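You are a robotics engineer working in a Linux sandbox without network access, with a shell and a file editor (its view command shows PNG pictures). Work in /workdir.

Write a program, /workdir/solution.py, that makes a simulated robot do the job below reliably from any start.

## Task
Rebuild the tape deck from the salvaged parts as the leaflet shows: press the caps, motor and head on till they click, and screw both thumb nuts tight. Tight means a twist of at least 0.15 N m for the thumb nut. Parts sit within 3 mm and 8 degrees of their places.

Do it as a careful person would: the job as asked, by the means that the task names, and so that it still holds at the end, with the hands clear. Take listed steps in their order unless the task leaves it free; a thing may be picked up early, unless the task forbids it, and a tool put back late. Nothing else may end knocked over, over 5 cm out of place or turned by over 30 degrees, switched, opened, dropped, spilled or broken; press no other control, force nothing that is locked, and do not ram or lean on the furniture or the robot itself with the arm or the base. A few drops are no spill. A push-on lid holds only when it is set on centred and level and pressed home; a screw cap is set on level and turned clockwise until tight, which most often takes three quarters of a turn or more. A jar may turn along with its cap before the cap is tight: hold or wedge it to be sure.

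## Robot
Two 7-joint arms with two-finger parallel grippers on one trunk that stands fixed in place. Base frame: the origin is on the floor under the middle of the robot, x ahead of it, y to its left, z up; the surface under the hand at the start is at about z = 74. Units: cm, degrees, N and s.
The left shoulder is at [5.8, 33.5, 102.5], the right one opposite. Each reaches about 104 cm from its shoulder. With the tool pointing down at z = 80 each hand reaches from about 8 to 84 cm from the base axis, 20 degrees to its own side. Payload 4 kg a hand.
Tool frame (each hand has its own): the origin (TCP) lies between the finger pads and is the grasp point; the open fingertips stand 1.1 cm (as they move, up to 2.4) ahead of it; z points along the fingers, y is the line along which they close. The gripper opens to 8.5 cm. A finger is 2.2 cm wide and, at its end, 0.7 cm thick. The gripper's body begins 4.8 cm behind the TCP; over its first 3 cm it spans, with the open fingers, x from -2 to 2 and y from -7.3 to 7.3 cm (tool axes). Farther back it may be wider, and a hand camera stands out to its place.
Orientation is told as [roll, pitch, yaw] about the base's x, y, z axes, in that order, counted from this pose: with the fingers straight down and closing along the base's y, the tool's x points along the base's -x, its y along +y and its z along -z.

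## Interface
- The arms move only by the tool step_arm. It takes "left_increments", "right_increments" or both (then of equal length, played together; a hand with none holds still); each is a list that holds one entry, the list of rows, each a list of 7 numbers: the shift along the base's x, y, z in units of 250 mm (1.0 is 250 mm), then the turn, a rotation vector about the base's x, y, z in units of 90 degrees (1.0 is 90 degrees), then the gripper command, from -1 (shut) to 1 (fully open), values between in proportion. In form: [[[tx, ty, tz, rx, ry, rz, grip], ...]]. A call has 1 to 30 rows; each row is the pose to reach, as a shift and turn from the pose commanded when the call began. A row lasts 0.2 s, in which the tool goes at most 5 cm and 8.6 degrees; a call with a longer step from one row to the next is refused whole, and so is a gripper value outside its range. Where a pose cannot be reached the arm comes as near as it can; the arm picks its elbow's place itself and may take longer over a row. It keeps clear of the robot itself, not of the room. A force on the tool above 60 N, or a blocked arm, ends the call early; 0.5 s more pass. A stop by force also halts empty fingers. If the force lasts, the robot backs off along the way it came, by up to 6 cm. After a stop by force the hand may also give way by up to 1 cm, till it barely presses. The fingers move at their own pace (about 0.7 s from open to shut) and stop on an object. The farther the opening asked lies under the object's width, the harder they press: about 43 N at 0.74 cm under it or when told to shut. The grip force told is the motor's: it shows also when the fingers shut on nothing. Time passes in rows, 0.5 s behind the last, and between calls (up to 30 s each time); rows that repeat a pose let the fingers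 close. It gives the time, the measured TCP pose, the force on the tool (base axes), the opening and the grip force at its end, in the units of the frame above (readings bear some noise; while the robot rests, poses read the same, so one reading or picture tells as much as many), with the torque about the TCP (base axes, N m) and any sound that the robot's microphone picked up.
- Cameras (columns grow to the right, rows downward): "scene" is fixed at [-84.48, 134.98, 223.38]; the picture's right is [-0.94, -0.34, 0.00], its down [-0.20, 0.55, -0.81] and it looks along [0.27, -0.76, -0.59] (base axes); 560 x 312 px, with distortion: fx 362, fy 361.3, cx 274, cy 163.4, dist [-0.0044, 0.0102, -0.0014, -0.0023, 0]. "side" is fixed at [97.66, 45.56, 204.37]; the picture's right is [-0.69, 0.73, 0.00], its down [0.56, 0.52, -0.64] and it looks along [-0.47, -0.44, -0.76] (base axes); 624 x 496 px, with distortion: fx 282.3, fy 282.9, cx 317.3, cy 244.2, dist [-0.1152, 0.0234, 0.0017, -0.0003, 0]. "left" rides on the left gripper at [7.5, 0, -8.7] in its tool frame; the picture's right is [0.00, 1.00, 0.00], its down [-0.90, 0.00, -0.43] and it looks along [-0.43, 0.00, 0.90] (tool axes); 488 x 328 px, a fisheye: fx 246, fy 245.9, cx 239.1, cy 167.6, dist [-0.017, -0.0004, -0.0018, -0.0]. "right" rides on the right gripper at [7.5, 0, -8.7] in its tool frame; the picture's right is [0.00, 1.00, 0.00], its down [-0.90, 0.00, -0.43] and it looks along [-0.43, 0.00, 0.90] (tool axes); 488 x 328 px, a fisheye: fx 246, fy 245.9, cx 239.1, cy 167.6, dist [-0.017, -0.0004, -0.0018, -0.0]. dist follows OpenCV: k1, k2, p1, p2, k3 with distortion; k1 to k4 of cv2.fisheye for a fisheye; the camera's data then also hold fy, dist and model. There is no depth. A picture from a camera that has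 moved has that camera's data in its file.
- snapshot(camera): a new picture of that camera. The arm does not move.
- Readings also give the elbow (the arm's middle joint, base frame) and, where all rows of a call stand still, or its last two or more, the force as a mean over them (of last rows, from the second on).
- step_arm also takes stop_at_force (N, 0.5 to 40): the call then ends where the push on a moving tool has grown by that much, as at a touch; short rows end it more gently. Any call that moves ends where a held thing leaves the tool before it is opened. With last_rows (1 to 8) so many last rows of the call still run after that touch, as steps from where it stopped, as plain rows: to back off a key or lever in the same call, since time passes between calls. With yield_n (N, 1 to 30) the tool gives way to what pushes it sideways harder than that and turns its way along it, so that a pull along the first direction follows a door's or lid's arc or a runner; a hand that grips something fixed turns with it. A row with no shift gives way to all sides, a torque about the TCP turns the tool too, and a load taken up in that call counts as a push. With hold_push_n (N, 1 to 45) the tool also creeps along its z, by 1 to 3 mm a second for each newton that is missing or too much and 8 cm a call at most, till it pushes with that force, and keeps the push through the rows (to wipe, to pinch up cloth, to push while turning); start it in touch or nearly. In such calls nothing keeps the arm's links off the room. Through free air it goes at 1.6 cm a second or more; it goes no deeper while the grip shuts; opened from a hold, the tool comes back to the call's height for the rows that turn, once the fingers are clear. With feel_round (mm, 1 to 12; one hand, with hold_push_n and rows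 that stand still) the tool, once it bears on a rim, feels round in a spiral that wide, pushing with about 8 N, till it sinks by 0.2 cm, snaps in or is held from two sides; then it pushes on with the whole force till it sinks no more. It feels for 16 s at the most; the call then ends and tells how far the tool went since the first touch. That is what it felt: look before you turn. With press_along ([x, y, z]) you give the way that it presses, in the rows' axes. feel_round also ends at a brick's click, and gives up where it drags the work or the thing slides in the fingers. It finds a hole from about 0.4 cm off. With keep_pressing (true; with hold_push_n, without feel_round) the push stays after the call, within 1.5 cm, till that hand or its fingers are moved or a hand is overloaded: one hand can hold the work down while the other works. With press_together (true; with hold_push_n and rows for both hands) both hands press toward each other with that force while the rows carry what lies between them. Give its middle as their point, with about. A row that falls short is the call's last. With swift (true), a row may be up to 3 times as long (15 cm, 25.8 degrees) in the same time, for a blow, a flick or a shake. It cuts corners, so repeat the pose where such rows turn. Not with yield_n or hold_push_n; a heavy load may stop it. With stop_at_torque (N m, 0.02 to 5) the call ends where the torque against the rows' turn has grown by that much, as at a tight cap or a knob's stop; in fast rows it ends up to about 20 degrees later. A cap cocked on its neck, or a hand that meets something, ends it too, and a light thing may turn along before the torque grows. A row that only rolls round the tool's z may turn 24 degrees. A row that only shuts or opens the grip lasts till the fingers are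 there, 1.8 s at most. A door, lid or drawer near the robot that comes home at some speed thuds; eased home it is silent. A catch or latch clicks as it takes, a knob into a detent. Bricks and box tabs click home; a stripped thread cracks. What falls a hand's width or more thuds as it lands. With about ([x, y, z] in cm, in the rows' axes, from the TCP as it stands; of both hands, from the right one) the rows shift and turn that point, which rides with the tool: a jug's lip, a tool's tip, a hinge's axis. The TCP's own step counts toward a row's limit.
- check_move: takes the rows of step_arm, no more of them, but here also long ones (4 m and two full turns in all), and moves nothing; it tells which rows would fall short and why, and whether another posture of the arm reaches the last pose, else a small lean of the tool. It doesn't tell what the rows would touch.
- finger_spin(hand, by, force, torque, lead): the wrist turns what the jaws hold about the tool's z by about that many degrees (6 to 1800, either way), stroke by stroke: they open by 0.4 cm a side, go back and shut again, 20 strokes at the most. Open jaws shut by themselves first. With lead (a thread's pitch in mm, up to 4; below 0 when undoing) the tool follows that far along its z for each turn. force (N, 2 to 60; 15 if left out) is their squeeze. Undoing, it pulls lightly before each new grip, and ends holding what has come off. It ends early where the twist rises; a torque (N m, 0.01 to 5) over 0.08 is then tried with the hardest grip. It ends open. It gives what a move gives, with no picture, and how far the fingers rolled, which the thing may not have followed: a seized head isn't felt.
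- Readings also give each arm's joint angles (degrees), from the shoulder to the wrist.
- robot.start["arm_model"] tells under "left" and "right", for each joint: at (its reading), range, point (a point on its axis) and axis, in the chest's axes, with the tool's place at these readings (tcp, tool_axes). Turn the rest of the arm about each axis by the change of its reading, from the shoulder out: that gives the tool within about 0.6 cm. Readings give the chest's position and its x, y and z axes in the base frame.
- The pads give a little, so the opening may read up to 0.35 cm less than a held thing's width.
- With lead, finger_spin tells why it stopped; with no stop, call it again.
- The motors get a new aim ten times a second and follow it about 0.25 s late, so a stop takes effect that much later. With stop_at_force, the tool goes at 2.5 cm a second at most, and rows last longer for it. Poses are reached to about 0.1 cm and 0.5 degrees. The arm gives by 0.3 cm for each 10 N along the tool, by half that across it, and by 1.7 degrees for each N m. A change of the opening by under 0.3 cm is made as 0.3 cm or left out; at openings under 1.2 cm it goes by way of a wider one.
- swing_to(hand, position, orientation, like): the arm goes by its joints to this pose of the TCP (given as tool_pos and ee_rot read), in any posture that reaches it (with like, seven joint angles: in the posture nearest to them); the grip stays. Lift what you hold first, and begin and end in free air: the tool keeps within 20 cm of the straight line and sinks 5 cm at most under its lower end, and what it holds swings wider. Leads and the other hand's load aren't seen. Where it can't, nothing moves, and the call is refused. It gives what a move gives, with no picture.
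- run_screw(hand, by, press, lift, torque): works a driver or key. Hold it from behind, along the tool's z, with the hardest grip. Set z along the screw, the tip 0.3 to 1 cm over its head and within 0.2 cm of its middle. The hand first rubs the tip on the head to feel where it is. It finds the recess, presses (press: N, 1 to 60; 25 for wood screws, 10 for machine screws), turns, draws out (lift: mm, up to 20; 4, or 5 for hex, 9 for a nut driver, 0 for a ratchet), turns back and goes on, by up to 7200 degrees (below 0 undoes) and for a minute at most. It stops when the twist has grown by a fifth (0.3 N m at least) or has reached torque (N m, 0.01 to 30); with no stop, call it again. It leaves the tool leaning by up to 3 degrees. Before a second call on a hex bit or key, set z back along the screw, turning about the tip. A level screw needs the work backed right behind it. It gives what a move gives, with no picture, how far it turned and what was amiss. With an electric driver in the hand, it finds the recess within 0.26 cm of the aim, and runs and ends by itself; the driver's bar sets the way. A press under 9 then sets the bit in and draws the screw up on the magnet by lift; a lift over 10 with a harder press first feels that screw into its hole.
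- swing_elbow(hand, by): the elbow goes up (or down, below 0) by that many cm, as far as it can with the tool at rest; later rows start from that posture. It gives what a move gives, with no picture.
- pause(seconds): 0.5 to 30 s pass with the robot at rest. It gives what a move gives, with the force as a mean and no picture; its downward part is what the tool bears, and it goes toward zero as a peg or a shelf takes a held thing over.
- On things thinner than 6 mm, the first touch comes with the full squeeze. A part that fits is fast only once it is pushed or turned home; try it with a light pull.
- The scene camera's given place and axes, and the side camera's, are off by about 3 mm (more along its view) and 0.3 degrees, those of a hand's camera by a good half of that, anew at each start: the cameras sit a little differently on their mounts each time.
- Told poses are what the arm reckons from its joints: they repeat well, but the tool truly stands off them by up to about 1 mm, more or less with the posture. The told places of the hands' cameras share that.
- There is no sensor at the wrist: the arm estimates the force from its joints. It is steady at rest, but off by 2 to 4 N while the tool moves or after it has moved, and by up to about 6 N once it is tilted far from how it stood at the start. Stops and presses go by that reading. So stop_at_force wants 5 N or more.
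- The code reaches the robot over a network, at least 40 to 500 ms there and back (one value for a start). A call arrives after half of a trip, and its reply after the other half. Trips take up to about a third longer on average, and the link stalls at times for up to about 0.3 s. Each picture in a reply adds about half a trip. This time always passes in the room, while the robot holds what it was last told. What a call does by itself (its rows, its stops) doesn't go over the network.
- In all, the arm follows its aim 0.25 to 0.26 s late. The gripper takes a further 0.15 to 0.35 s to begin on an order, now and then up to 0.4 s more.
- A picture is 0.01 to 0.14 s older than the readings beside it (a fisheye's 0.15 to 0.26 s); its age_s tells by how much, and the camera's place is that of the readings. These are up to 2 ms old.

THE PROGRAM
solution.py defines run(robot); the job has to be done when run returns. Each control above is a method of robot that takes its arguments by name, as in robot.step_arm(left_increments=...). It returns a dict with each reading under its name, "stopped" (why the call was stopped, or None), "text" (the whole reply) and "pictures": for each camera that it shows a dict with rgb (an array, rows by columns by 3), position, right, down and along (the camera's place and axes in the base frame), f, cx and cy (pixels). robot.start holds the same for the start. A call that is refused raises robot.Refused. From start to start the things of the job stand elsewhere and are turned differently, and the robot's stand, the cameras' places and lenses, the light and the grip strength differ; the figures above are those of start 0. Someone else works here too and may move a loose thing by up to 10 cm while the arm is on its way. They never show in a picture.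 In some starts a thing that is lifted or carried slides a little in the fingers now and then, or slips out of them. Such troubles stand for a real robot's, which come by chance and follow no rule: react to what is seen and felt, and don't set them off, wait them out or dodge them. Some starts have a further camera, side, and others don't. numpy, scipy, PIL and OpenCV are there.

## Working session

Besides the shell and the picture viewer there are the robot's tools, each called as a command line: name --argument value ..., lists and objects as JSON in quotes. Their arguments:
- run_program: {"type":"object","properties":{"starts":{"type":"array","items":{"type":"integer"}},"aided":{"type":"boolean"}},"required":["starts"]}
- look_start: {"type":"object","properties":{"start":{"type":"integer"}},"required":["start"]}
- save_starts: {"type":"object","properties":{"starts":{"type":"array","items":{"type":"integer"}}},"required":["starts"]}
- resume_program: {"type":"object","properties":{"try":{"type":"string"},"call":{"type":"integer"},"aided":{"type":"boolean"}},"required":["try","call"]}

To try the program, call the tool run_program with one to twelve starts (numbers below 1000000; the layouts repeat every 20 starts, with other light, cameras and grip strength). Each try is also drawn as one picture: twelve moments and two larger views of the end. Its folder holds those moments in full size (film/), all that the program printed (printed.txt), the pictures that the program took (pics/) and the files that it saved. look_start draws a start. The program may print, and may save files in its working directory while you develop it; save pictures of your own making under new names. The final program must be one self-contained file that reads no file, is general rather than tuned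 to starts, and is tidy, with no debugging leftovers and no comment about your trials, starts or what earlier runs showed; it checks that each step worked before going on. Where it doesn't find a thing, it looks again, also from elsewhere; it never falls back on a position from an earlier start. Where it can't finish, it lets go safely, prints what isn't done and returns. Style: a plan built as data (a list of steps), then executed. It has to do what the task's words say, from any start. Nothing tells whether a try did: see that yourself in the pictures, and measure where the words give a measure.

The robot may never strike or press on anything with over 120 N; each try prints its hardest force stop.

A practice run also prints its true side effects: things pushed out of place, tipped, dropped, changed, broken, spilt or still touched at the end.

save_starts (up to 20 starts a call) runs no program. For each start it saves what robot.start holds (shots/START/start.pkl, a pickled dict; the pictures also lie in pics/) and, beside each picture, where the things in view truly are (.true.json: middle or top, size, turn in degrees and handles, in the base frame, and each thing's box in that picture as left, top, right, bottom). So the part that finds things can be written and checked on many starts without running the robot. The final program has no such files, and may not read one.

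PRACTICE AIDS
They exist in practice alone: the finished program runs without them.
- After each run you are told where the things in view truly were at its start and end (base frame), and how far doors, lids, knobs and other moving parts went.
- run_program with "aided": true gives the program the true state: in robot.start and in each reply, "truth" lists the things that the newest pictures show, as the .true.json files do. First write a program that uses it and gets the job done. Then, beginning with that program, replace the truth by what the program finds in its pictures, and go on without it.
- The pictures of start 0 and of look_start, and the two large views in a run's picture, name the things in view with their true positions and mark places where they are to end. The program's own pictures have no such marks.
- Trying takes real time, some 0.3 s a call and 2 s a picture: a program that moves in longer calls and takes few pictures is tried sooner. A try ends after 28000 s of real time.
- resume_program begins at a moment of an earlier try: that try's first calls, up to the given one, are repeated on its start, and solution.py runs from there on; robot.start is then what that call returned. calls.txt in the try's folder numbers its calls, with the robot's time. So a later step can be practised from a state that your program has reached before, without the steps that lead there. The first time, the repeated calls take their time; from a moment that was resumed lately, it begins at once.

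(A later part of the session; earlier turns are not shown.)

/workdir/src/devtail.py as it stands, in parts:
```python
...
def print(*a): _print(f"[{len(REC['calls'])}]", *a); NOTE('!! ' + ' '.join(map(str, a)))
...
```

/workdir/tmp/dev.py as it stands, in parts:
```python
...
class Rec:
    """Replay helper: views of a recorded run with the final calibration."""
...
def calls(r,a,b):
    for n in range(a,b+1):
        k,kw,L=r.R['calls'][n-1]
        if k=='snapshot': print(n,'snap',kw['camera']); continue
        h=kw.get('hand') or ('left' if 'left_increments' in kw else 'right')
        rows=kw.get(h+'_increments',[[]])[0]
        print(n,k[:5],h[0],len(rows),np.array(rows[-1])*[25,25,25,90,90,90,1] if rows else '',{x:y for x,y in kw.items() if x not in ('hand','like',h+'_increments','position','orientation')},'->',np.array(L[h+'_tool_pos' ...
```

```bash
cd /workdir && tail -40 runs/017_start3/trace.txt | cut -c1-260; grep -n "head" runs/017_start*/trace.txt | head -30 | cut -c1-200
```

```text
665    # finger_spin the twist at the wrist rose to the torque asked for ['fingers rolled: 553.0', 'strokes: 6', 'stopped: the twist at the wrist rose to the torque asked for']
670    push 20 F=[-6.  -2.  19.8] 
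671    push 32 F=[-7.8 -2.  31.2] 
672    push 45 F=[-10.8  -3.9  45. ] 
675    pressed proud=0.21 
679    # finger_spin None ['fingers rolled: -821.0', 'strokes: 6']
680 !! thumb nut: it did not go home
682    # step_arm stopped in row 3 (right hand): the held thing left the tool; the commanded pose is now the measured one []
682 !! right hand: it slipped out of the fingers
686    look_at [42.96 -6.82 73.99] 17 [43.   -3.58 90.97]
689    look_at [42.96  2.18 73.99] 17 [42.98  5.39 91.  ]
692    look_at [ 42.96 -15.82  73.99] 17 [ 42.99 -12.54  91.  ]
695    look_at [33.96 -6.82 73.99] 17 [33.96 -3.52 91.  ]
698    look_at [51.96 -6.82 73.99] 17 [51.89 -3.54 91.09]
702    look_at [ 76.83 -15.62  75.19] 8 [ 71.83 -19.99  83.09]
708    look_at [33.08 19.02 73.99] 17 [34.73 16.14 90.92]
711    look_at [51.08 19.02 73.99] 17 [52.74 16.17 91.06]
714    look_at [33.08 33.02 73.99] 17 [34.73 30.15 90.98]
717    look_at [51.08 33.02 73.99] 17 [52.67 30.18 90.96]
720    look_at [69.08 33.02 73.99] 17 [65.81 32.99 91.  ]
723    look_at [33.08 47.02 73.99] 17 [33.15 50.33 91.  ]
726    look_at [51.08 47.02 73.99] 17 [51.06 50.31 91.02]
729    look_at [69.08 47.02 73.99] 17 [69.02 50.38 90.99]
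732    look_at [33.08  5.02 73.99] 17 [33.11  8.23 91.02]
735    look_at [51.08  5.02 73.99] 17 [51.06  8.22 91.07]
738    look_at [33.08 -8.98 73.99] 17 [33.08 -5.68 91.  ]
741    look_at [51.08 -8.98 73.99] 17 [51.09 -5.7  90.97]
746    look_at [69.08 -8.98 73.99] 17 [ 66.28 -10.65  90.99]
749    look_at [ 33.08 -22.98  73.99] 17 [ 35.89 -24.57  91.02]
752    look_at [ 51.08 -22.98  73.99] 17 [ 53.91 -24.6   91.02]
755    look_at [ 69.08 -22.98  73.99] 17 [ 70.74 -25.85  91.1 ]
758    look_at [ 33.08 -36.98  73.99] 17 [ 34.76 -39.82  91.  ]
761    look_at [ 51.08 -36.98  73.99] 17 [ 52.73 -39.85  91.03]
764    look_at [ 69.08 -36.98  73.99] 17 [ 70.75 -39.83  91.08]
767    look_at [ 33.08 -50.98  73.99] 17 [ 33.1  -54.28  91.  ]
770    look_at [ 51.08 -50.98  73.99] 17 [ 51.09 -54.27  91.06]
773    look_at [ 69.08 -50.98  73.99] 17 [ 67.51 -53.86  90.99]
773 !! Stopped at the thumb nut: it was not found
776 !! Not done: thumb nut
776 !! pics 112 cpu 65 real 1243
runs/017_start0/trace.txt:63:319 plan audio head at [44.65 -8.49 74.79] lean 90: right stage pick (0, 0) held [1.67 0.   1.92] open 3.1 put (-60, 0) [ 57.31 -22.7   76.7 ] cruise 78.7 2.6s
runs/017_start0/trace.txt:64:324 plan audio head at [44.59 -8.57 74.79] lean 90: right stage pick (-3, 0) held [1.68 0.   1.92] open 3.1 put (-63, 0) [ 57.29 -22.71  76.7 ] cruise 78.7 2.9s
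runs/017_start0/trace.txt:65:333 plan audio head at [ 57.13 -22.32  74.79] lean 90: right stage pick (117, -25) held [-1.52  0.    3.12] open 3.1 put (117, 65) [ 66.14 -25.42  76.68] cruise 79.0 1.9s
runs/017_start0/trace.txt:66:338 plan audio head at [ 57.14 -22.28  74.79] lean 90: right stage pick (117, -25) held [-1.52  0.    3.12] open 3.1 put (117, 65) [ 66.13 -25.42  76.68] cruise 79.0 1.1s
runs/017_start0/trace.txt:70:347 plan audio head at [ 67.08 -27.35  75.29] lean 0: right final pick (117, 0) held [0.   0.   3.42] open 3.1 put (90, 0) [68.32  0.23 80.  ] cruise 84.3 0.1s
runs/017_start0/trace.txt:71:353 plan audio head at [ 67.35 -27.28  75.29] lean 0: right final pick (118, 0) held [0.   0.   3.42] open 3.1 put (90, 0) [68.32  0.23 80.  ] cruise 84.3 0.1s
runs/017_start11/trace.txt:66:342 plan audio head at [ 71.72 -25.42  74.84] lean 90: right stage pick (-80, -25) held [-1.52 -0.    3.12] open 3.1 put (-100, 65) [ 66.79 -19.52  76.73] cruise 79.0 0.8
runs/017_start11/trace.txt:67:347 plan audio head at [ 71.69 -25.28  74.84] lean 90: right stage pick (-77, -25) held [-1.52 -0.    3.12] open 3.1 put (-117, 65) [ 71.18 -29.32  76.73] cruise 79.0 0.3
runs/017_start11/trace.txt:68:356 plan audio head at [ 72.18 -27.39  75.34] lean 0: right final pick (-117, 0) held [0.   0.   3.42] open 3.1 put (-90, 0) [63.37  0.23 80.05] cruise 84.4 0.1s
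runs/017_start11/trace.txt:69:362 plan audio head at [ 72.29 -27.41  75.34] lean 0: right final pick (-117, 0) held [0.   0.   3.42] open 3.1 put (-90, 0) [63.37  0.23 80.05] cruise 84.4 0.1s
runs/017_start15/trace.txt:73:370 plan audio head at [ 35.93 -40.47  74.8 ] lean 90: right stage pick (-160, -15) held [1.62 0.   1.73] open 3.1 put (-160, -15) [ 49.68 -47.43  76.89] cruise 78.9 6.9s
runs/017_start15/trace.txt:74:375 plan audio head at [ 36.14 -40.52  74.8 ] lean 90: right stage pick (-151, -15) held [1.62 0.   1.73] open 3.1 put (-151, -15) [ 44.67 -44.9   76.89] cruise 78.9 3.6s
runs/017_start15/trace.txt:75:384 plan audio head at [ 44.51 -45.07  74.8 ] lean 90: right stage pick (29, -25) held [-1.52  0.    3.12] open 3.1 put (49, 65) [ 45.94 -43.34  76.69] cruise 79.0 1.2s
runs/017_start15/trace.txt:76:389 plan audio head at [ 44.38 -44.9   74.8 ] lean 90: right stage pick (22, 0) held [-1.67 -0.    1.92] open 3.1 put (22, 0) [ 49.16 -47.64  76.71] cruise 78.7 9.9s
runs/017_start15/trace.txt:77:393 plan audio head at [ 44.48 -44.97  74.8 ] lean 90: right stage pick (29, -25) held [-1.52  0.    3.12] open 3.1 put (49, 65) [ 45.94 -43.34  76.69] cruise 79.0 1.1s
runs/017_start15/trace.txt:78:397 plan audio head at [ 44.39 -44.91  74.8 ] lean 90: right stage pick (23, -30) held [-1.45  0.    3.25] open 3.1 put (43, 60) [ 46.03 -43.56  76.88] cruise 80.4 2.3s
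runs/017_start15/trace.txt:79:407 plan audio head at [ 44.44 -44.99  75.3 ] lean 0: right final pick (43, 0) held [0.   0.   3.42] open 3.1 put (90, 0) [58.21 -9.89 80.01] cruise 84.3 0.1s
runs/017_start15/trace.txt:80:413 plan audio head at [ 44.45 -44.92  75.3 ] lean 0: right final pick (44, 0) held [0.   0.   3.42] open 3.1 put (90, 0) [58.21 -9.89 80.01] cruise 84.3 0.1s
runs/017_start16/trace.txt:67:338 plan audio head at [67.5  -5.02 74.82] lean 90: left stage pick (-80, -25) held [-1.52  0.    3.12] open 3.1 put (-100, 65) [36.62  7.9  76.72] cruise 86.0 2.0s
runs/017_start16/trace.txt:68:346 plan audio head at [67.43 -4.87 74.82] lean 90: left stage pick (-85, -25) held [-1.52 -0.    3.12] open 3.1 put (-105, 65) [71.43 22.95 76.72] cruise 79.0 1.1s
runs/017_start16/trace.txt:69:355 plan audio head at [71.98 25.03 75.32] lean 0: left final pick (-105, 0) held [0.   0.   3.42] open 3.1 put (-90, 0) [58.21 -4.83 80.04] cruise 82.8 0.1s
runs/017_start16/trace.txt:70:361 plan audio head at [71.87 24.97 75.32] lean 0: left final pick (-105, 0) held [0.   0.   3.42] open 3.1 put (-90, 0) [58.21 -4.83 80.04] cruise 82.8 0.1s
runs/017_start16/trace.txt:75:377 !! audio head: it did not go on
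runs/017_start16/trace.txt:76:385 plan audio head at [71.68 25.03 75.32] lean 0: left final pick (165, 0) held [0.   0.   3.42] open 3.1 put (-180, 0) [58.21 -4.83 80.04] cruise 82.8 0.1s
runs/017_start16/trace.txt:77:390 plan audio head at [71.76 25.05 75.32] lean 0: left final pick (165, 0) held [0.   0.   3.42] open 3.1 put (-180, 0) [58.21 -4.83 80.04] cruise 82.8 0.1s
runs/017_start16/trace.txt:82:408 !! audio head: it did not go on
runs/017_start16/trace.txt:83:416 plan audio head at [71.77 24.91 75.32] lean 0: left final pick (75, 0) held [0.   0.   3.42] open 3.1 put (90, 0) [58.21 -4.83 80.04] cruise 82.8 0.1s
runs/017_start16/trace.txt:84:421 plan audio head at [71.85 24.95 75.32] lean 0: left final pick (76, 0) held [0.   0.   3.42] open 3.1 put (90, 0) [58.21 -4.83 80.04] cruise 82.8 0.1s
runs/017_start3/trace.txt:75:377 plan audio head at [30.75  4.06 74.79] lean 90: right stage pick (140, -25) held [-1.52  0.    3.12] open 3.1 put (-60, 65) [ 48.18 -21.88  76.68] cruise 82.0 2.3s
runs/017_start3/trace.txt:76:382 plan audio head at [30.91  4.03 74.79] lean 90: right stage pick (136, -25) held [-1.52  0.    3.12] open 3.1 put (-64, 65) [ 48.05 -21.95  76.68] cruise 82.0 2.0s
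```

```bash
cd /workdir/tmp && sed -n 73,95p ../runs/017_start16/trace.txt | cut -c1-200; cat > q.py <<'E'
from dev import *
r=Rec('017_start16'); calls(r,366,408)
r=Rec('017_start3'); calls(r,655,682)
for n in (663,664,665,679): print(r.R['calls'][n-1][2]['text'][-400:])
E
OMP_NUM_THREADS=1 python3 q.py | cut -c1-260
```

```text
376    # step_arm None ['the left tool went since the first touch: [-0.33, 0.03, -0.14]']
376    push 10 F=[14.5 -0.3  3.5] 
377 !! audio head: it did not go on
385 plan audio head at [71.68 25.03 75.32] lean 0: left final pick (165, 0) held [0.   0.   3.42] open 3.1 put (-180, 0) [58.21 -4.83 80.04] cruise 82.8 0.1s
390 plan audio head at [71.76 25.05 75.32] lean 0: left final pick (165, 0) held [0.   0.   3.42] open 3.1 put (-180, 0) [58.21 -4.83 80.04] cruise 82.8 0.1s
397    in hand [0.04 0.06 0.  ] from [ 0.01 -0.01  3.38] w 1.6
401    in hand [-0.01  0.   -0.  ] from [0.03 0.05 3.38] w 1.6
407    # step_arm stopped in row 3 (left hand): it sank and bears again, or is held from two sides; the commanded pose is now the measured one ['the left tool went since the first touch: [-0.17, 0.11,
407    push 10 F=[1.5 1.3 2. ] 
408 !! audio head: it did not go on
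416 plan audio head at [71.77 24.91 75.32] lean 0: left final pick (75, 0) held [0.   0.   3.42] open 3.1 put (90, 0) [58.21 -4.83 80.04] cruise 82.8 0.1s
421 plan audio head at [71.85 24.95 75.32] lean 0: left final pick (76, 0) held [0.   0.   3.42] open 3.1 put (90, 0) [58.21 -4.83 80.04] cruise 82.8 0.1s
426    in hand [0.04 0.17 0.  ] from [ 0.07 -0.09  3.38] w 1.6
430    in hand [0.01 0.25 0.  ] from [0.09 0.08 3.38] w 1.6
436    # step_arm None ['the left tool went since the first touch: [-0.25, 0.12, -0.15]']
436    push 10 F=[ 1.5  0.4 12.4] 
437    seated d=[-0.02  0.24  0.33] F=[0.4 1.9 0.7] 
444    push 20 F=[-3.1  4.4 19.9] 
445    push 32 F=[-10.1   8.2  32.2] snap
447    pressed proud=-0.05 snap
447 plan pinch roller at [ 53.54 -17.52  75.08] lean 0: right final pick (75, 0) held [0.   0.   2.66] open 3.4 put (150, 0) [52.46 -9.79 79.28] cruise 83.8 0.9s
455 plan pinch roller at [ 53.53 -17.53  75.08] lean 0: right final pick (75, 0) held [0.   0.   2.66] open 3.4 put (150, 0) [52.46 -9.79 79.28] cruise 83.8 0.1s
461    in hand [-0.    0.03  0.  ] from [0.01 0.07 2.67] w 1.84
366 snap left
367 step_ l 3 [ 0.02 -0.    5.39  0.    0.    0.3  -1.  ] {} -> [71.87 24.92 82.83] [  -0.1   -0.1 -105.3] F [0.7 1.3 0.1] w 1.6 q [  8  60   2  48  -2  72 -81]  
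368 step_ l 12 [-13.68 -29.83   0.02   0.09  -0.11  15.35  -1.  ] {} -> [58.15 -4.91 82.78] [ -0.1   0.  -90.1] F [ 0.7  0.8 -0.5] w 1.6 q [  38   57    6   55   -5   68 -123]  
369 step_ l 2 [ 0.04 -0.   -1.43 -0.   -0.1   0.15 -1.  ] {} -> [58.23 -4.87 81.37] [ -0.1   0.  -90.1] F [ 1.1  1.4 -0.4] w 1.6 q [  38   58    6   56   -5   67 -123]  
370 snap left
371 step_ l 2 [ 0.13 -0.01 -0.21 -0.   -0.1   0.15 -1.  ] {} -> [58.37 -4.94 81.23] [ -0.1   0.  -89.6] F [0.7 1.5 0.1] w 1.6 q [  38   58    6   55   -5   67 -123]  
372 step_ l 2 [-0.01  0.06 -0.07  0.   -0.1  -0.35 -1.  ] {} -> [58.39 -4.81 81.12] [ -0.1   0.  -90.1] F [1.  1.3 0.4] w 1.6 q [  38   58    6   55   -5   67 -123]  
373 step_ l 2 [-0.03 -0.07  0.04 -0.   -0.1   0.15 -1.  ] {} -> [58.27 -4.93 81.14] [  0.4   0.  -90.1] F [1.1 1.3 0.7] w 1.6 q [  38   58    6   56   -5   66 -123]  
374 step_ l 2 [ 0.09  0.05  0.02  0.    0.4   0.15 -1.  ] {} -> [58.43 -4.91 81.16] [ -0.1   0.  -89.6] F [0.8 1.4 0.7] w 1.6 q [  38   58    6   55   -5   67 -123]  
375 step_ l 15 [-0.07  0.03 -2.6   0.   -0.1  -0.35 -1.  ] {'stop_at_force': 12} -> [58.42 -4.92 80.75] [ -0.1   0.  -89.6] F [0.3 2.4 1.2] w 1.6 q [  38   59    6   55   -6   66 -123] nd): the force on the tool changed  
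376 step_ l 3 [ 0.  0.  0.  0.  0.  0. -1.] {'hold_push_n': 10, 'feel_round': 4} -> [58.09 -4.91 80.62] [  1.9  -0.2 -89.2] F [14.5 -0.3  3.5] w 1.6 q [  39   57    7   59   -6   62 -124]  
377 step_ l 12 [ 0.    0.   -2.06  0.    0.    0.   -1.  ] {'stop_at_force': 12} -> [58.1  -4.91 80.66] [  1.9  -0.3 -89.3] F [0.5 1.8 0.9] w 1.6 q [  40   57    7   59   -6   62 -124] nd): the force on the tool changed  
378 step_ l 4 [ 0.  0.  0.  0.  0.  0. -1.] {} -> [58.1  -4.91 80.66] [  1.9  -0.2 -89.2] F [0.9 2.  1.2] w 1.6 q [  40   57    7   59   -6   62 -124]  
379 step_ l 3 [ 0.    0.    2.19  0.    0.    0.   -1.  ] {} -> [58.13 -4.88 82.78] [  1.9  -0.2 -89.2] F [ 0.4  1.1 -0.3] w 1.6 q [  40   56    8   58   -6   65 -124]  
380 step_ l 12 [ 13.72  29.77   0.07   0.44   1.87 -16.3   -1.  ] {} -> [71.82 24.93 82.88] [   0.     0.  -105.5] F [2.4 0.6 0.8] w 1.6 q [  8  60   4  48  -3  72 -80]  
381 step_ l 11 [ 0.03 -0.04 -4.63  0.    0.    0.   -1.  ] {'stop_at_force': 8} -> [71.82 24.8  78.2 ] [   0.     0.  -105.5] F [1.8 1.8 1.4] w 1.6 q [  8  63   4  50  -4  67 -80]  
382 step_ l 7 [ 0.03  0.09 -0.85  0.    0.    0.   -1.  ] {'stop_at_force': 8} -> [71.85 24.9  77.45] [   0.     0.  -105.5] F [1.  0.7 2.9] w 1.6 q [  8  64   2  51  -2  66 -80]  
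383 step_ l 2 [ 0.    0.    0.    0.    0.    0.   -0.41] {} -> [71.85 24.94 77.34] [   0.     0.  -105.5] F [1.3 0.7 1.9] w 2.48 q [  8  64   2  51  -2  66 -80]  
384 step_ l 4 [ 0.    0.    4.    0.    0.    0.   -0.41] {} -> [71.9  24.88 81.34] [   0.     0.  -105.5] F [2.  0.2 0.1] w 2.48 q [  8  61   2  49  -2  70 -80]  
385 step_ l 3 [ 0.    0.    3.    0.    0.    0.   -0.41] {} -> [71.86 24.88 84.38] [   0.     0.  -105.5] F [1.9 0.3 1. ] w 2.48 q [  8  59   2  47  -2  74 -80]  
386 step_ l 2 [ 0.    0.    2.23  0.    0.    0.   -0.41] {} -> [71.85 24.87 86.66] [   0.1    0.  -105.5] F [1.1 0.6 0.5] w 2.48 q [  8  58   2  45  -2  77 -80]  
387 step_ l 2 [ 0.    0.    0.    0.    0.    0.   -0.27] {} -> [71.85 24.86 86.67] [   0.1    0.  -105.5] F [1.2 0.6 0.2] w 3.08 q [  8  58   2  45  -2  77 -80]  
388 swing l 0  {} -> [71.65 24.97 86.64] [  0.1   0.1 164.5] F [ 0.9  0.9 -0.5] w 3.08 q [ 6 58 -2 46  2 76  8]  
389 step_ l 3 [ 0.01 -0.02 -3.19  0.12  0.07  0.   -0.27] {} -> [71.65 24.94 83.45] [  0.    0.1 164.5] F [0.1 0.2 0.6] w 3.08 q [ 7 59  0 48  0 72  9]  
390 snap left
391 step_ l 2 [ 0.09  0.03 -0.    0.03  0.1   0.86 -0.27] {} -> [71.75 24.93 83.38] [  0.2  -0.5 165.3] F [-0.4  0.   0.7] w 3.08 q [ 7 60  0 47  0 73  8]  
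392 step_ l 2 [-0.01  0.04  0.07  0.07 -0.53  0.06 -0.27] {} -> [71.71 24.97 83.56] [ -0.5   0.3 165.3] F [0.8 0.4 0.8] w 3.08 q [ 7 59  0 49  0 72  8]  
393 step_ l 2 [ 0.03  0.   -0.11 -0.41  0.42  0.06 -0.27] {} -> [71.83 25.02 83.41] [  0.1  -0.2 165.3] F [1.2 0.5 0.9] w 3.08 q [ 7 60  0 47  0 73  8]  
394 step_ l 2 [-0.09 -0.05  0.04  0.05 -0.22  0.06 -0.27] {} -> [71.69 24.94 83.46] [  0.    0.3 165.3] F [1.1 0.7 1. ] w 3.08 q [ 7 59  0 49  0 72  8]  
395 step_ l 14 [ 0.05  0.03 -6.01  0.08  0.29  0.06 -0.27] {'stop_at_force': 9} -> [71.72 24.97 77.39] [  0.1  -0.1 165.7] F [0.5 1.6 1.6] w 3.08 q [ 7 63  0 51  0 66  8]  
396 step_ l 2 [ 0.  0.  0.  0.  0.  0. -1.] {} -> [71.73 24.97 77.41] [  0.1   0.  165.7] F [0.3 1.5 1.5] w 1.6 q [ 7 63  0 51  0 66  8]  
397 snap left
398 step_ l 3 [ 0.01  0.    5.44  0.1  -0.02 -0.34 -1.  ] {} -> [71.77 25.   82.82] [  0.1  -0.1 165.2] F [0.7 0.9 0. ] w 1.6 q [ 7 60  0 48  0 72  8]  
399 step_ l 12 [-13.58 -29.91   0.03   0.09  -0.11  14.85  -1.  ] {} -> [58.16 -4.95 82.88] [ -0.2   0.1 179.9] F [1.5 2.5 0.1] w 1.6 q [ 38  57   4  55  -4  68 -34]  
400 step_ l 3 [ 0.03  0.04 -1.53 -0.2   0.1   0.15 -1.  ] {} -> [58.22 -4.89 81.34] [   0.2    0.  -179.6] F [1.4 1.8 1. ] w 1.6 q [ 37  58   4  56  -4  66 -34]  
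401 snap left
402 step_ l 2 [-0.07  0.04 -0.23  0.2   0.   -0.35 -1.  ] {} -> [58.08 -4.84 81.13] [ -0.3   0.  179.9] F [1.4 1.9 1. ] w 1.6 q [ 38  58   4  56  -4  66 -34]  
403 step_ l 2 [ 0.07 -0.01 -0.02 -0.3   0.    0.15 -1.  ] {} -> [58.18 -4.81 81.1 ] [  0.2   0.  179.9] F [1.4 2.1 1. ] w 1.6 q [ 37  58   4  56  -4  66 -34]  
404 step_ l 2 [-0.03 -0.04  0.01  0.2  -0.    0.15 -1.  ] {} -> [58.18 -4.93 81.12] [  0.2   0.  179.9] F [0.9 2.1 0.9] w 1.6 q [ 37  58   4  56  -4  66 -34]  
405 step_ l 2 [-0.03  0.08 -0.01  0.2  -0.    0.15 -1.  ] {} -> [58.18 -4.84 81.11] [  -0.3    0.  -179.6] F [1.2 2.6 0.8] w 1.6 q [ 38  58   4  56  -4  67 -34]  
406 step_ l 15 [-0.03 -0.01 -2.6  -0.3  -0.   -0.35 -1.  ] {'stop_at_force': 12} -> [58.05 -4.79 80.68] [  -0.3    0.  -179.6] F [0.7 2.1 1.8] w 1.6 q [ 38  58   4  56  -4  66 -34] nd): the force on the tool changed  
407 step_ l 3 [ 0.  0.  0.  0.  0.  0. -1.] {'hold_push_n': 10, 'feel_round': 4} -> [57.89 -4.69 80.56] [   1.4    2.6 -179.4] F [1.5 1.3 2. ] w 1.6 q [ 38  56   4  62  -4  59 -34] nd): it sank and bears again, or is 
408 step_ l 12 [ 0.    0.   -2.05  0.    0.    0.   -1.  ] {'stop_at_force': 12} -> [57.89 -4.69 80.59] [   1.4    2.6 -179.4] F [1.4 1.2 2.2] w 1.6 q [ 38  56   4  62  -4  59 -34] nd): the force on the tool changed  
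655 snap right
656 step_ r 2 [-0.03  0.07 -0.2   0.17 -0.1   0.   -1.  ] {} -> [43.14 -6.84 85.63] [  0.2   0.  150. ] F [0.5 0.9 0.9] w 2.49 q [ 33  32  -3 100   3  47 -67]  
657 step_ r 2 [-0.   -0.08 -0.01  0.17 -0.1   0.   -1.  ] {} -> [43.12 -6.97 85.58] [ -0.2   0.3 150. ] F [1.2 1.7 0.7] w 2.49 q [ 33  32  -3 101   3  46 -67]  
658 step_ r 2 [ 0.02  0.05  0.04 -0.02  0.36  0.   -1.  ] {} -> [43.1  -6.98 85.65] [  0.3  -0.1 150. ] F [ 1.  -0.1  2.3] w 2.49 q [ 33  32  -3 101   3  47 -67]  
659 step_ r 2 [ 0.04  0.06 -0.03  0.21 -0.24  0.   -1.  ] {} -> [43.19 -6.85 85.66] [ -0.5  -0.1 150. ] F [-0.3  1.5  2.1] w 2.49 q [ 32  32  -4 101   2  46 -67]  
660 step_ r 17 [-0.05 -0.07 -3.14 -0.48  0.16  0.   -1.  ] {'stop_at_force': 8} -> [43.16 -6.8  85.21] [ -0.2   0.  150. ] F [-1.3 -1.1  1.1] w 2.49 q [ 33  33  -3 101   2  46 -67] and): the force on the tool changed 
661 step_ r 3 [ 0.  0.  0.  0.  0.  0. -1.] {'hold_push_n': 10, 'feel_round': 4} -> [42.89 -6.75 84.69] [ -0.2   0.6 150.1] F [0.6 1.  2.7] w 2.44 q [ 34  33  -3 102   3  45 -68] and): it sank and bears again, or i 
662 step_ r 12 [ 0.    0.   -2.17  0.    0.    0.   -1.  ] {'stop_at_force': 8} -> [42.89 -6.75 84.69] [ -0.2   0.6 150.1] F [0.4 1.  2.3] w 2.44 q [ 34  33  -3 102   3  45 -68] and): the force on the tool changed 
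663 finge r 0  {'by': 1440, 'force': 15, 'torque': 0.25, 'lead': 1.0} -> [43.01 -6.78 84.54] [-0.7 -0.5 -0.3] F [0.1 2.8 0.4] w 3.71 q [  72   45   60  103  -44   59 -176]  
664 finge r 0  {'by': 1440, 'force': 15, 'torque': 0.25, 'lead': 1.0} -> [43.04 -6.78 84.49] [-0.6  0.1 -0.8] F [0.8 1.8 1.2] w 3.71 q [  72   46   60  103  -45   60 -175]  
665 finge r 0  {'by': 1440, 'force': 15, 'torque': 0.25, 'lead': 1.0} -> [43.01 -6.77 84.43] [  0.7   0.6 139.6] F [-1.5  0.7  2.8] w 3.65 q [ 49  34  20 102 -15  47 -62] se to the torque asked for 
666 step_ r 3 [ 0.    0.    1.66  0.92  0.   -0.   -0.14] {} -> [42.98 -6.8  86.11] [  0.2  -0.1 139.6] F [-0.7  1.9  2.4] w 3.65 q [ 49  33  20 101 -14  49 -62]  
667 step_ r 2 [ 0.    0.    0.    0.    0.    0.   -0.78] {} -> [42.98 -6.8  86.1 ] [  0.2  -0.1 139.6] F [-0.7  1.9  2.5] w 0.87 q [ 49  33  20 101 -14  49 -62]  
668 step_ r 2 [-0.1   0.05 -0.01  0.09 -0.21 -0.01 -0.78] {} -> [42.93 -6.71 86.13] [ -0.2   0.1 139.6] F [0.4 2.7 2.2] w 0.87 q [ 49  32  21 102 -14  48 -62]  
669 step_ r 19 [-0.05 -0.04 -2.04 -0.09  0.21 -0.01 -0.78] {'stop_at_force': 7} -> [42.85 -6.71 85.31] [ -0.2   0.1 139.6] F [-1.8  1.   0.3] w 0.87 q [ 49  33  20 102 -15  47 -62] hand): the force on the tool change 
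670 step_ r 8 [ 0.    0.    0.    0.    0.    0.   -0.78] {'hold_push_n': 20} -> [42.88 -6.68 85.31] [ -0.1   0.1 139.6] F [-6.  -2.  19.8] w 0.93 q [ 49  33  20 102 -15  47 -62]  
671 step_ r 8 [ 0.    0.    0.    0.    0.    0.   -0.78] {'hold_push_n': 32} -> [42.88 -6.68 85.31] [ -0.2   0.1 139.6] F [-7.8 -2.  31.2] w 0.93 q [ 49  33  20 102 -15  47 -62]  
672 step_ r 8 [ 0.    0.    0.    0.    0.    0.   -0.78] {'hold_push_n': 45} -> [42.89 -6.66 85.3 ] [ -0.2   0.1 139.5] F [-10.8  -3.9  45. ] w 0.96 q [ 49  33  20 102 -15  47 -62]  
673 step_ r 2 [-0.01 -0.09  1.79 -0.09  0.21  0.09 -0.78] {} -> [42.94 -6.65 85.32] [ -0.1  -0.1 139.9] F [-3.2  3.4 11. ] w 0.84 q [ 49  33  20 102 -15  47 -62]  
674 step_ r 2 [-0.06 -0.1   1.77 -0.14 -0.01 -0.31 -0.78] {} -> [42.85 -6.96 86.57] [  0.1  -0.1 139.8] F [ 1.4  0.3 -0.8] w 0.87 q [ 49  32  20 101 -14  50 -62]  
675 step_ r 2 [ 0.03  0.21  0.52  0.01 -0.14 -0.21 -0.78] {} -> [42.86 -6.71 87.07] [  0.1  -0.1 139.3] F [0.9 1.5 0.2] w 0.87 q [ 49  32  21 101 -14  50 -63]  
676 step_ r 2 [ 0.   0.   0.   0.   0.   0.  -0.2] {} -> [42.86 -6.71 87.07] [  0.1  -0.1 139.3] F [0.9 1.6 0.2] w 3.36 q [ 49  32  21 101 -14  50 -63]  
677 step_ r 3 [ 0.03 -0.04  0.   -0.16 -0.75 10.8  -0.2 ] {} -> [42.9  -6.8  87.05] [ -0.2   0.7 150.3] F [0.2 1.3 0.2] w 3.36 q [ 48  31  18 101 -11  49 -55]  
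678 step_ r 16 [-0.01  0.05 -2.84  0.05  0.09 -0.2  -0.2 ] {'stop_at_force': 9} -> [42.81 -6.74 84.18] [ -0.2   0.7 149.8] F [-0.1  0.4  2.4] w 3.36 q [ 47  34  17 103 -13  45 -54]  
679 finge r 0  {'by': -1800, 'force': 30, 'lead': -1.0} -> [42.94 -6.89 84.49] [-0.4 -0.3 69.8] F [ 1.5  0.3 -0.3] w 3.71 q [ -1  50 -62 101  51  61 170]  
680 step_ r 2 [ 0.  0.  0.  0.  0.  0. -1.] {} -> [42.94 -6.88 84.5 ] [-0.4 -0.3 69.7] F [ 1.5  0.4 -0.2] w 2.44 q [ -1  50 -62 101  51  61 170]  
681 step_ r 4 [ 0.  0.  0.  0.  0.  0. -1.] {} -> [42.94 -6.88 84.5 ] [-0.4 -0.2 69.7] F [ 1.5  0.4 -0.1] w 2.44 q [ -1  50 -62 101  51  61 170]  
682 step_ r 3 [ 0.   0.   2.8  0.   0.   0.  -1. ] {} -> [42.97 -6.91 87.28] [-0.5 -0.3 69.8] F [0.4 2.3 0.9] w 0.0 q [ -3  50 -67  99  51  67 170] and): the held thing left the tool; 
rot: [-0.7, -0.5, -0.3]
right_force: [0.1, 2.8, 0.4]
right_mean force: [0.06, 2.72, 0.42]
right_moment: [-0.55, 0.0, 0.05]
right_width: 3.71
right_grip_force: 0.0
right_joint angles: [72.3, 45.0, 59.6, 103.1, -44.3, 58.9, -175.7]
right_elbow: [16.01, -4.5, 131.81]
chest position: [-0.02, -0.01, 102.49]
chest axes: [[1.0, 0.0, 0.0], [0.0, 1.0, 0.0], [0.0, 0.0, 1.0]]
fingers rolled: 870.0
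strokes: 6
ot: [-0.6, 0.1, -0.8]
right_force: [0.8, 1.8, 1.2]
right_mean force: [0.52, 1.76, 1.21]
right_moment: [-0.35, 0.27, 0.05]
right_width: 3.71
right_grip_force: 0.1
right_joint angles: [72.2, 45.7, 60.3, 102.6, -45.2, 60.1, -175.3]
right_elbow: [16.09, -4.22, 131.49]
chest position: [-0.02, -0.01, 102.49]
chest axes: [[1.0, 0.0, 0.0], [0.0, 1.0, 0.0], [0.0, 0.0, 1.0]]
fingers rolled: 720.0
strokes: 5
 force: [-1.47, 0.68, 2.82]
right_moment: [-0.2, -0.18, 0.05]
right_width: 3.65
right_grip_force: 0.1
right_joint angles: [49.4, 34.4, 20.5, 101.7, -14.7, 47.0, -62.5]
right_elbow: [21.99, -15.2, 137.11]
chest position: [-0.02, -0.01, 102.49]
chest axes: [[1.0, 0.0, 0.0], [0.0, 1.0, 0.0], [0.0, 0.0, 1.0]]
fingers rolled: 553.0
strokes: 6
stopped: the twist at the wrist rose to the torque asked for
ot: [-0.4, -0.3, 69.8]
right_force: [1.5, 0.3, -0.3]
right_mean force: [1.53, 0.39, -0.32]
right_moment: [-0.03, 0.46, 0.14]
right_width: 3.71
right_grip_force: 0.2
right_joint angles: [-0.9, 49.9, -61.8, 100.9, 50.6, 61.3, 170.5]
right_elbow: [37.81, -34.4, 130.0]
chest position: [-0.0, -0.0, 102.46]
chest axes: [[1.0, 0.0, 0.0], [0.0, 1.0, 0.0], [0.0, 0.0, 1.0]]
fingers rolled: -821.0
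strokes: 6
```

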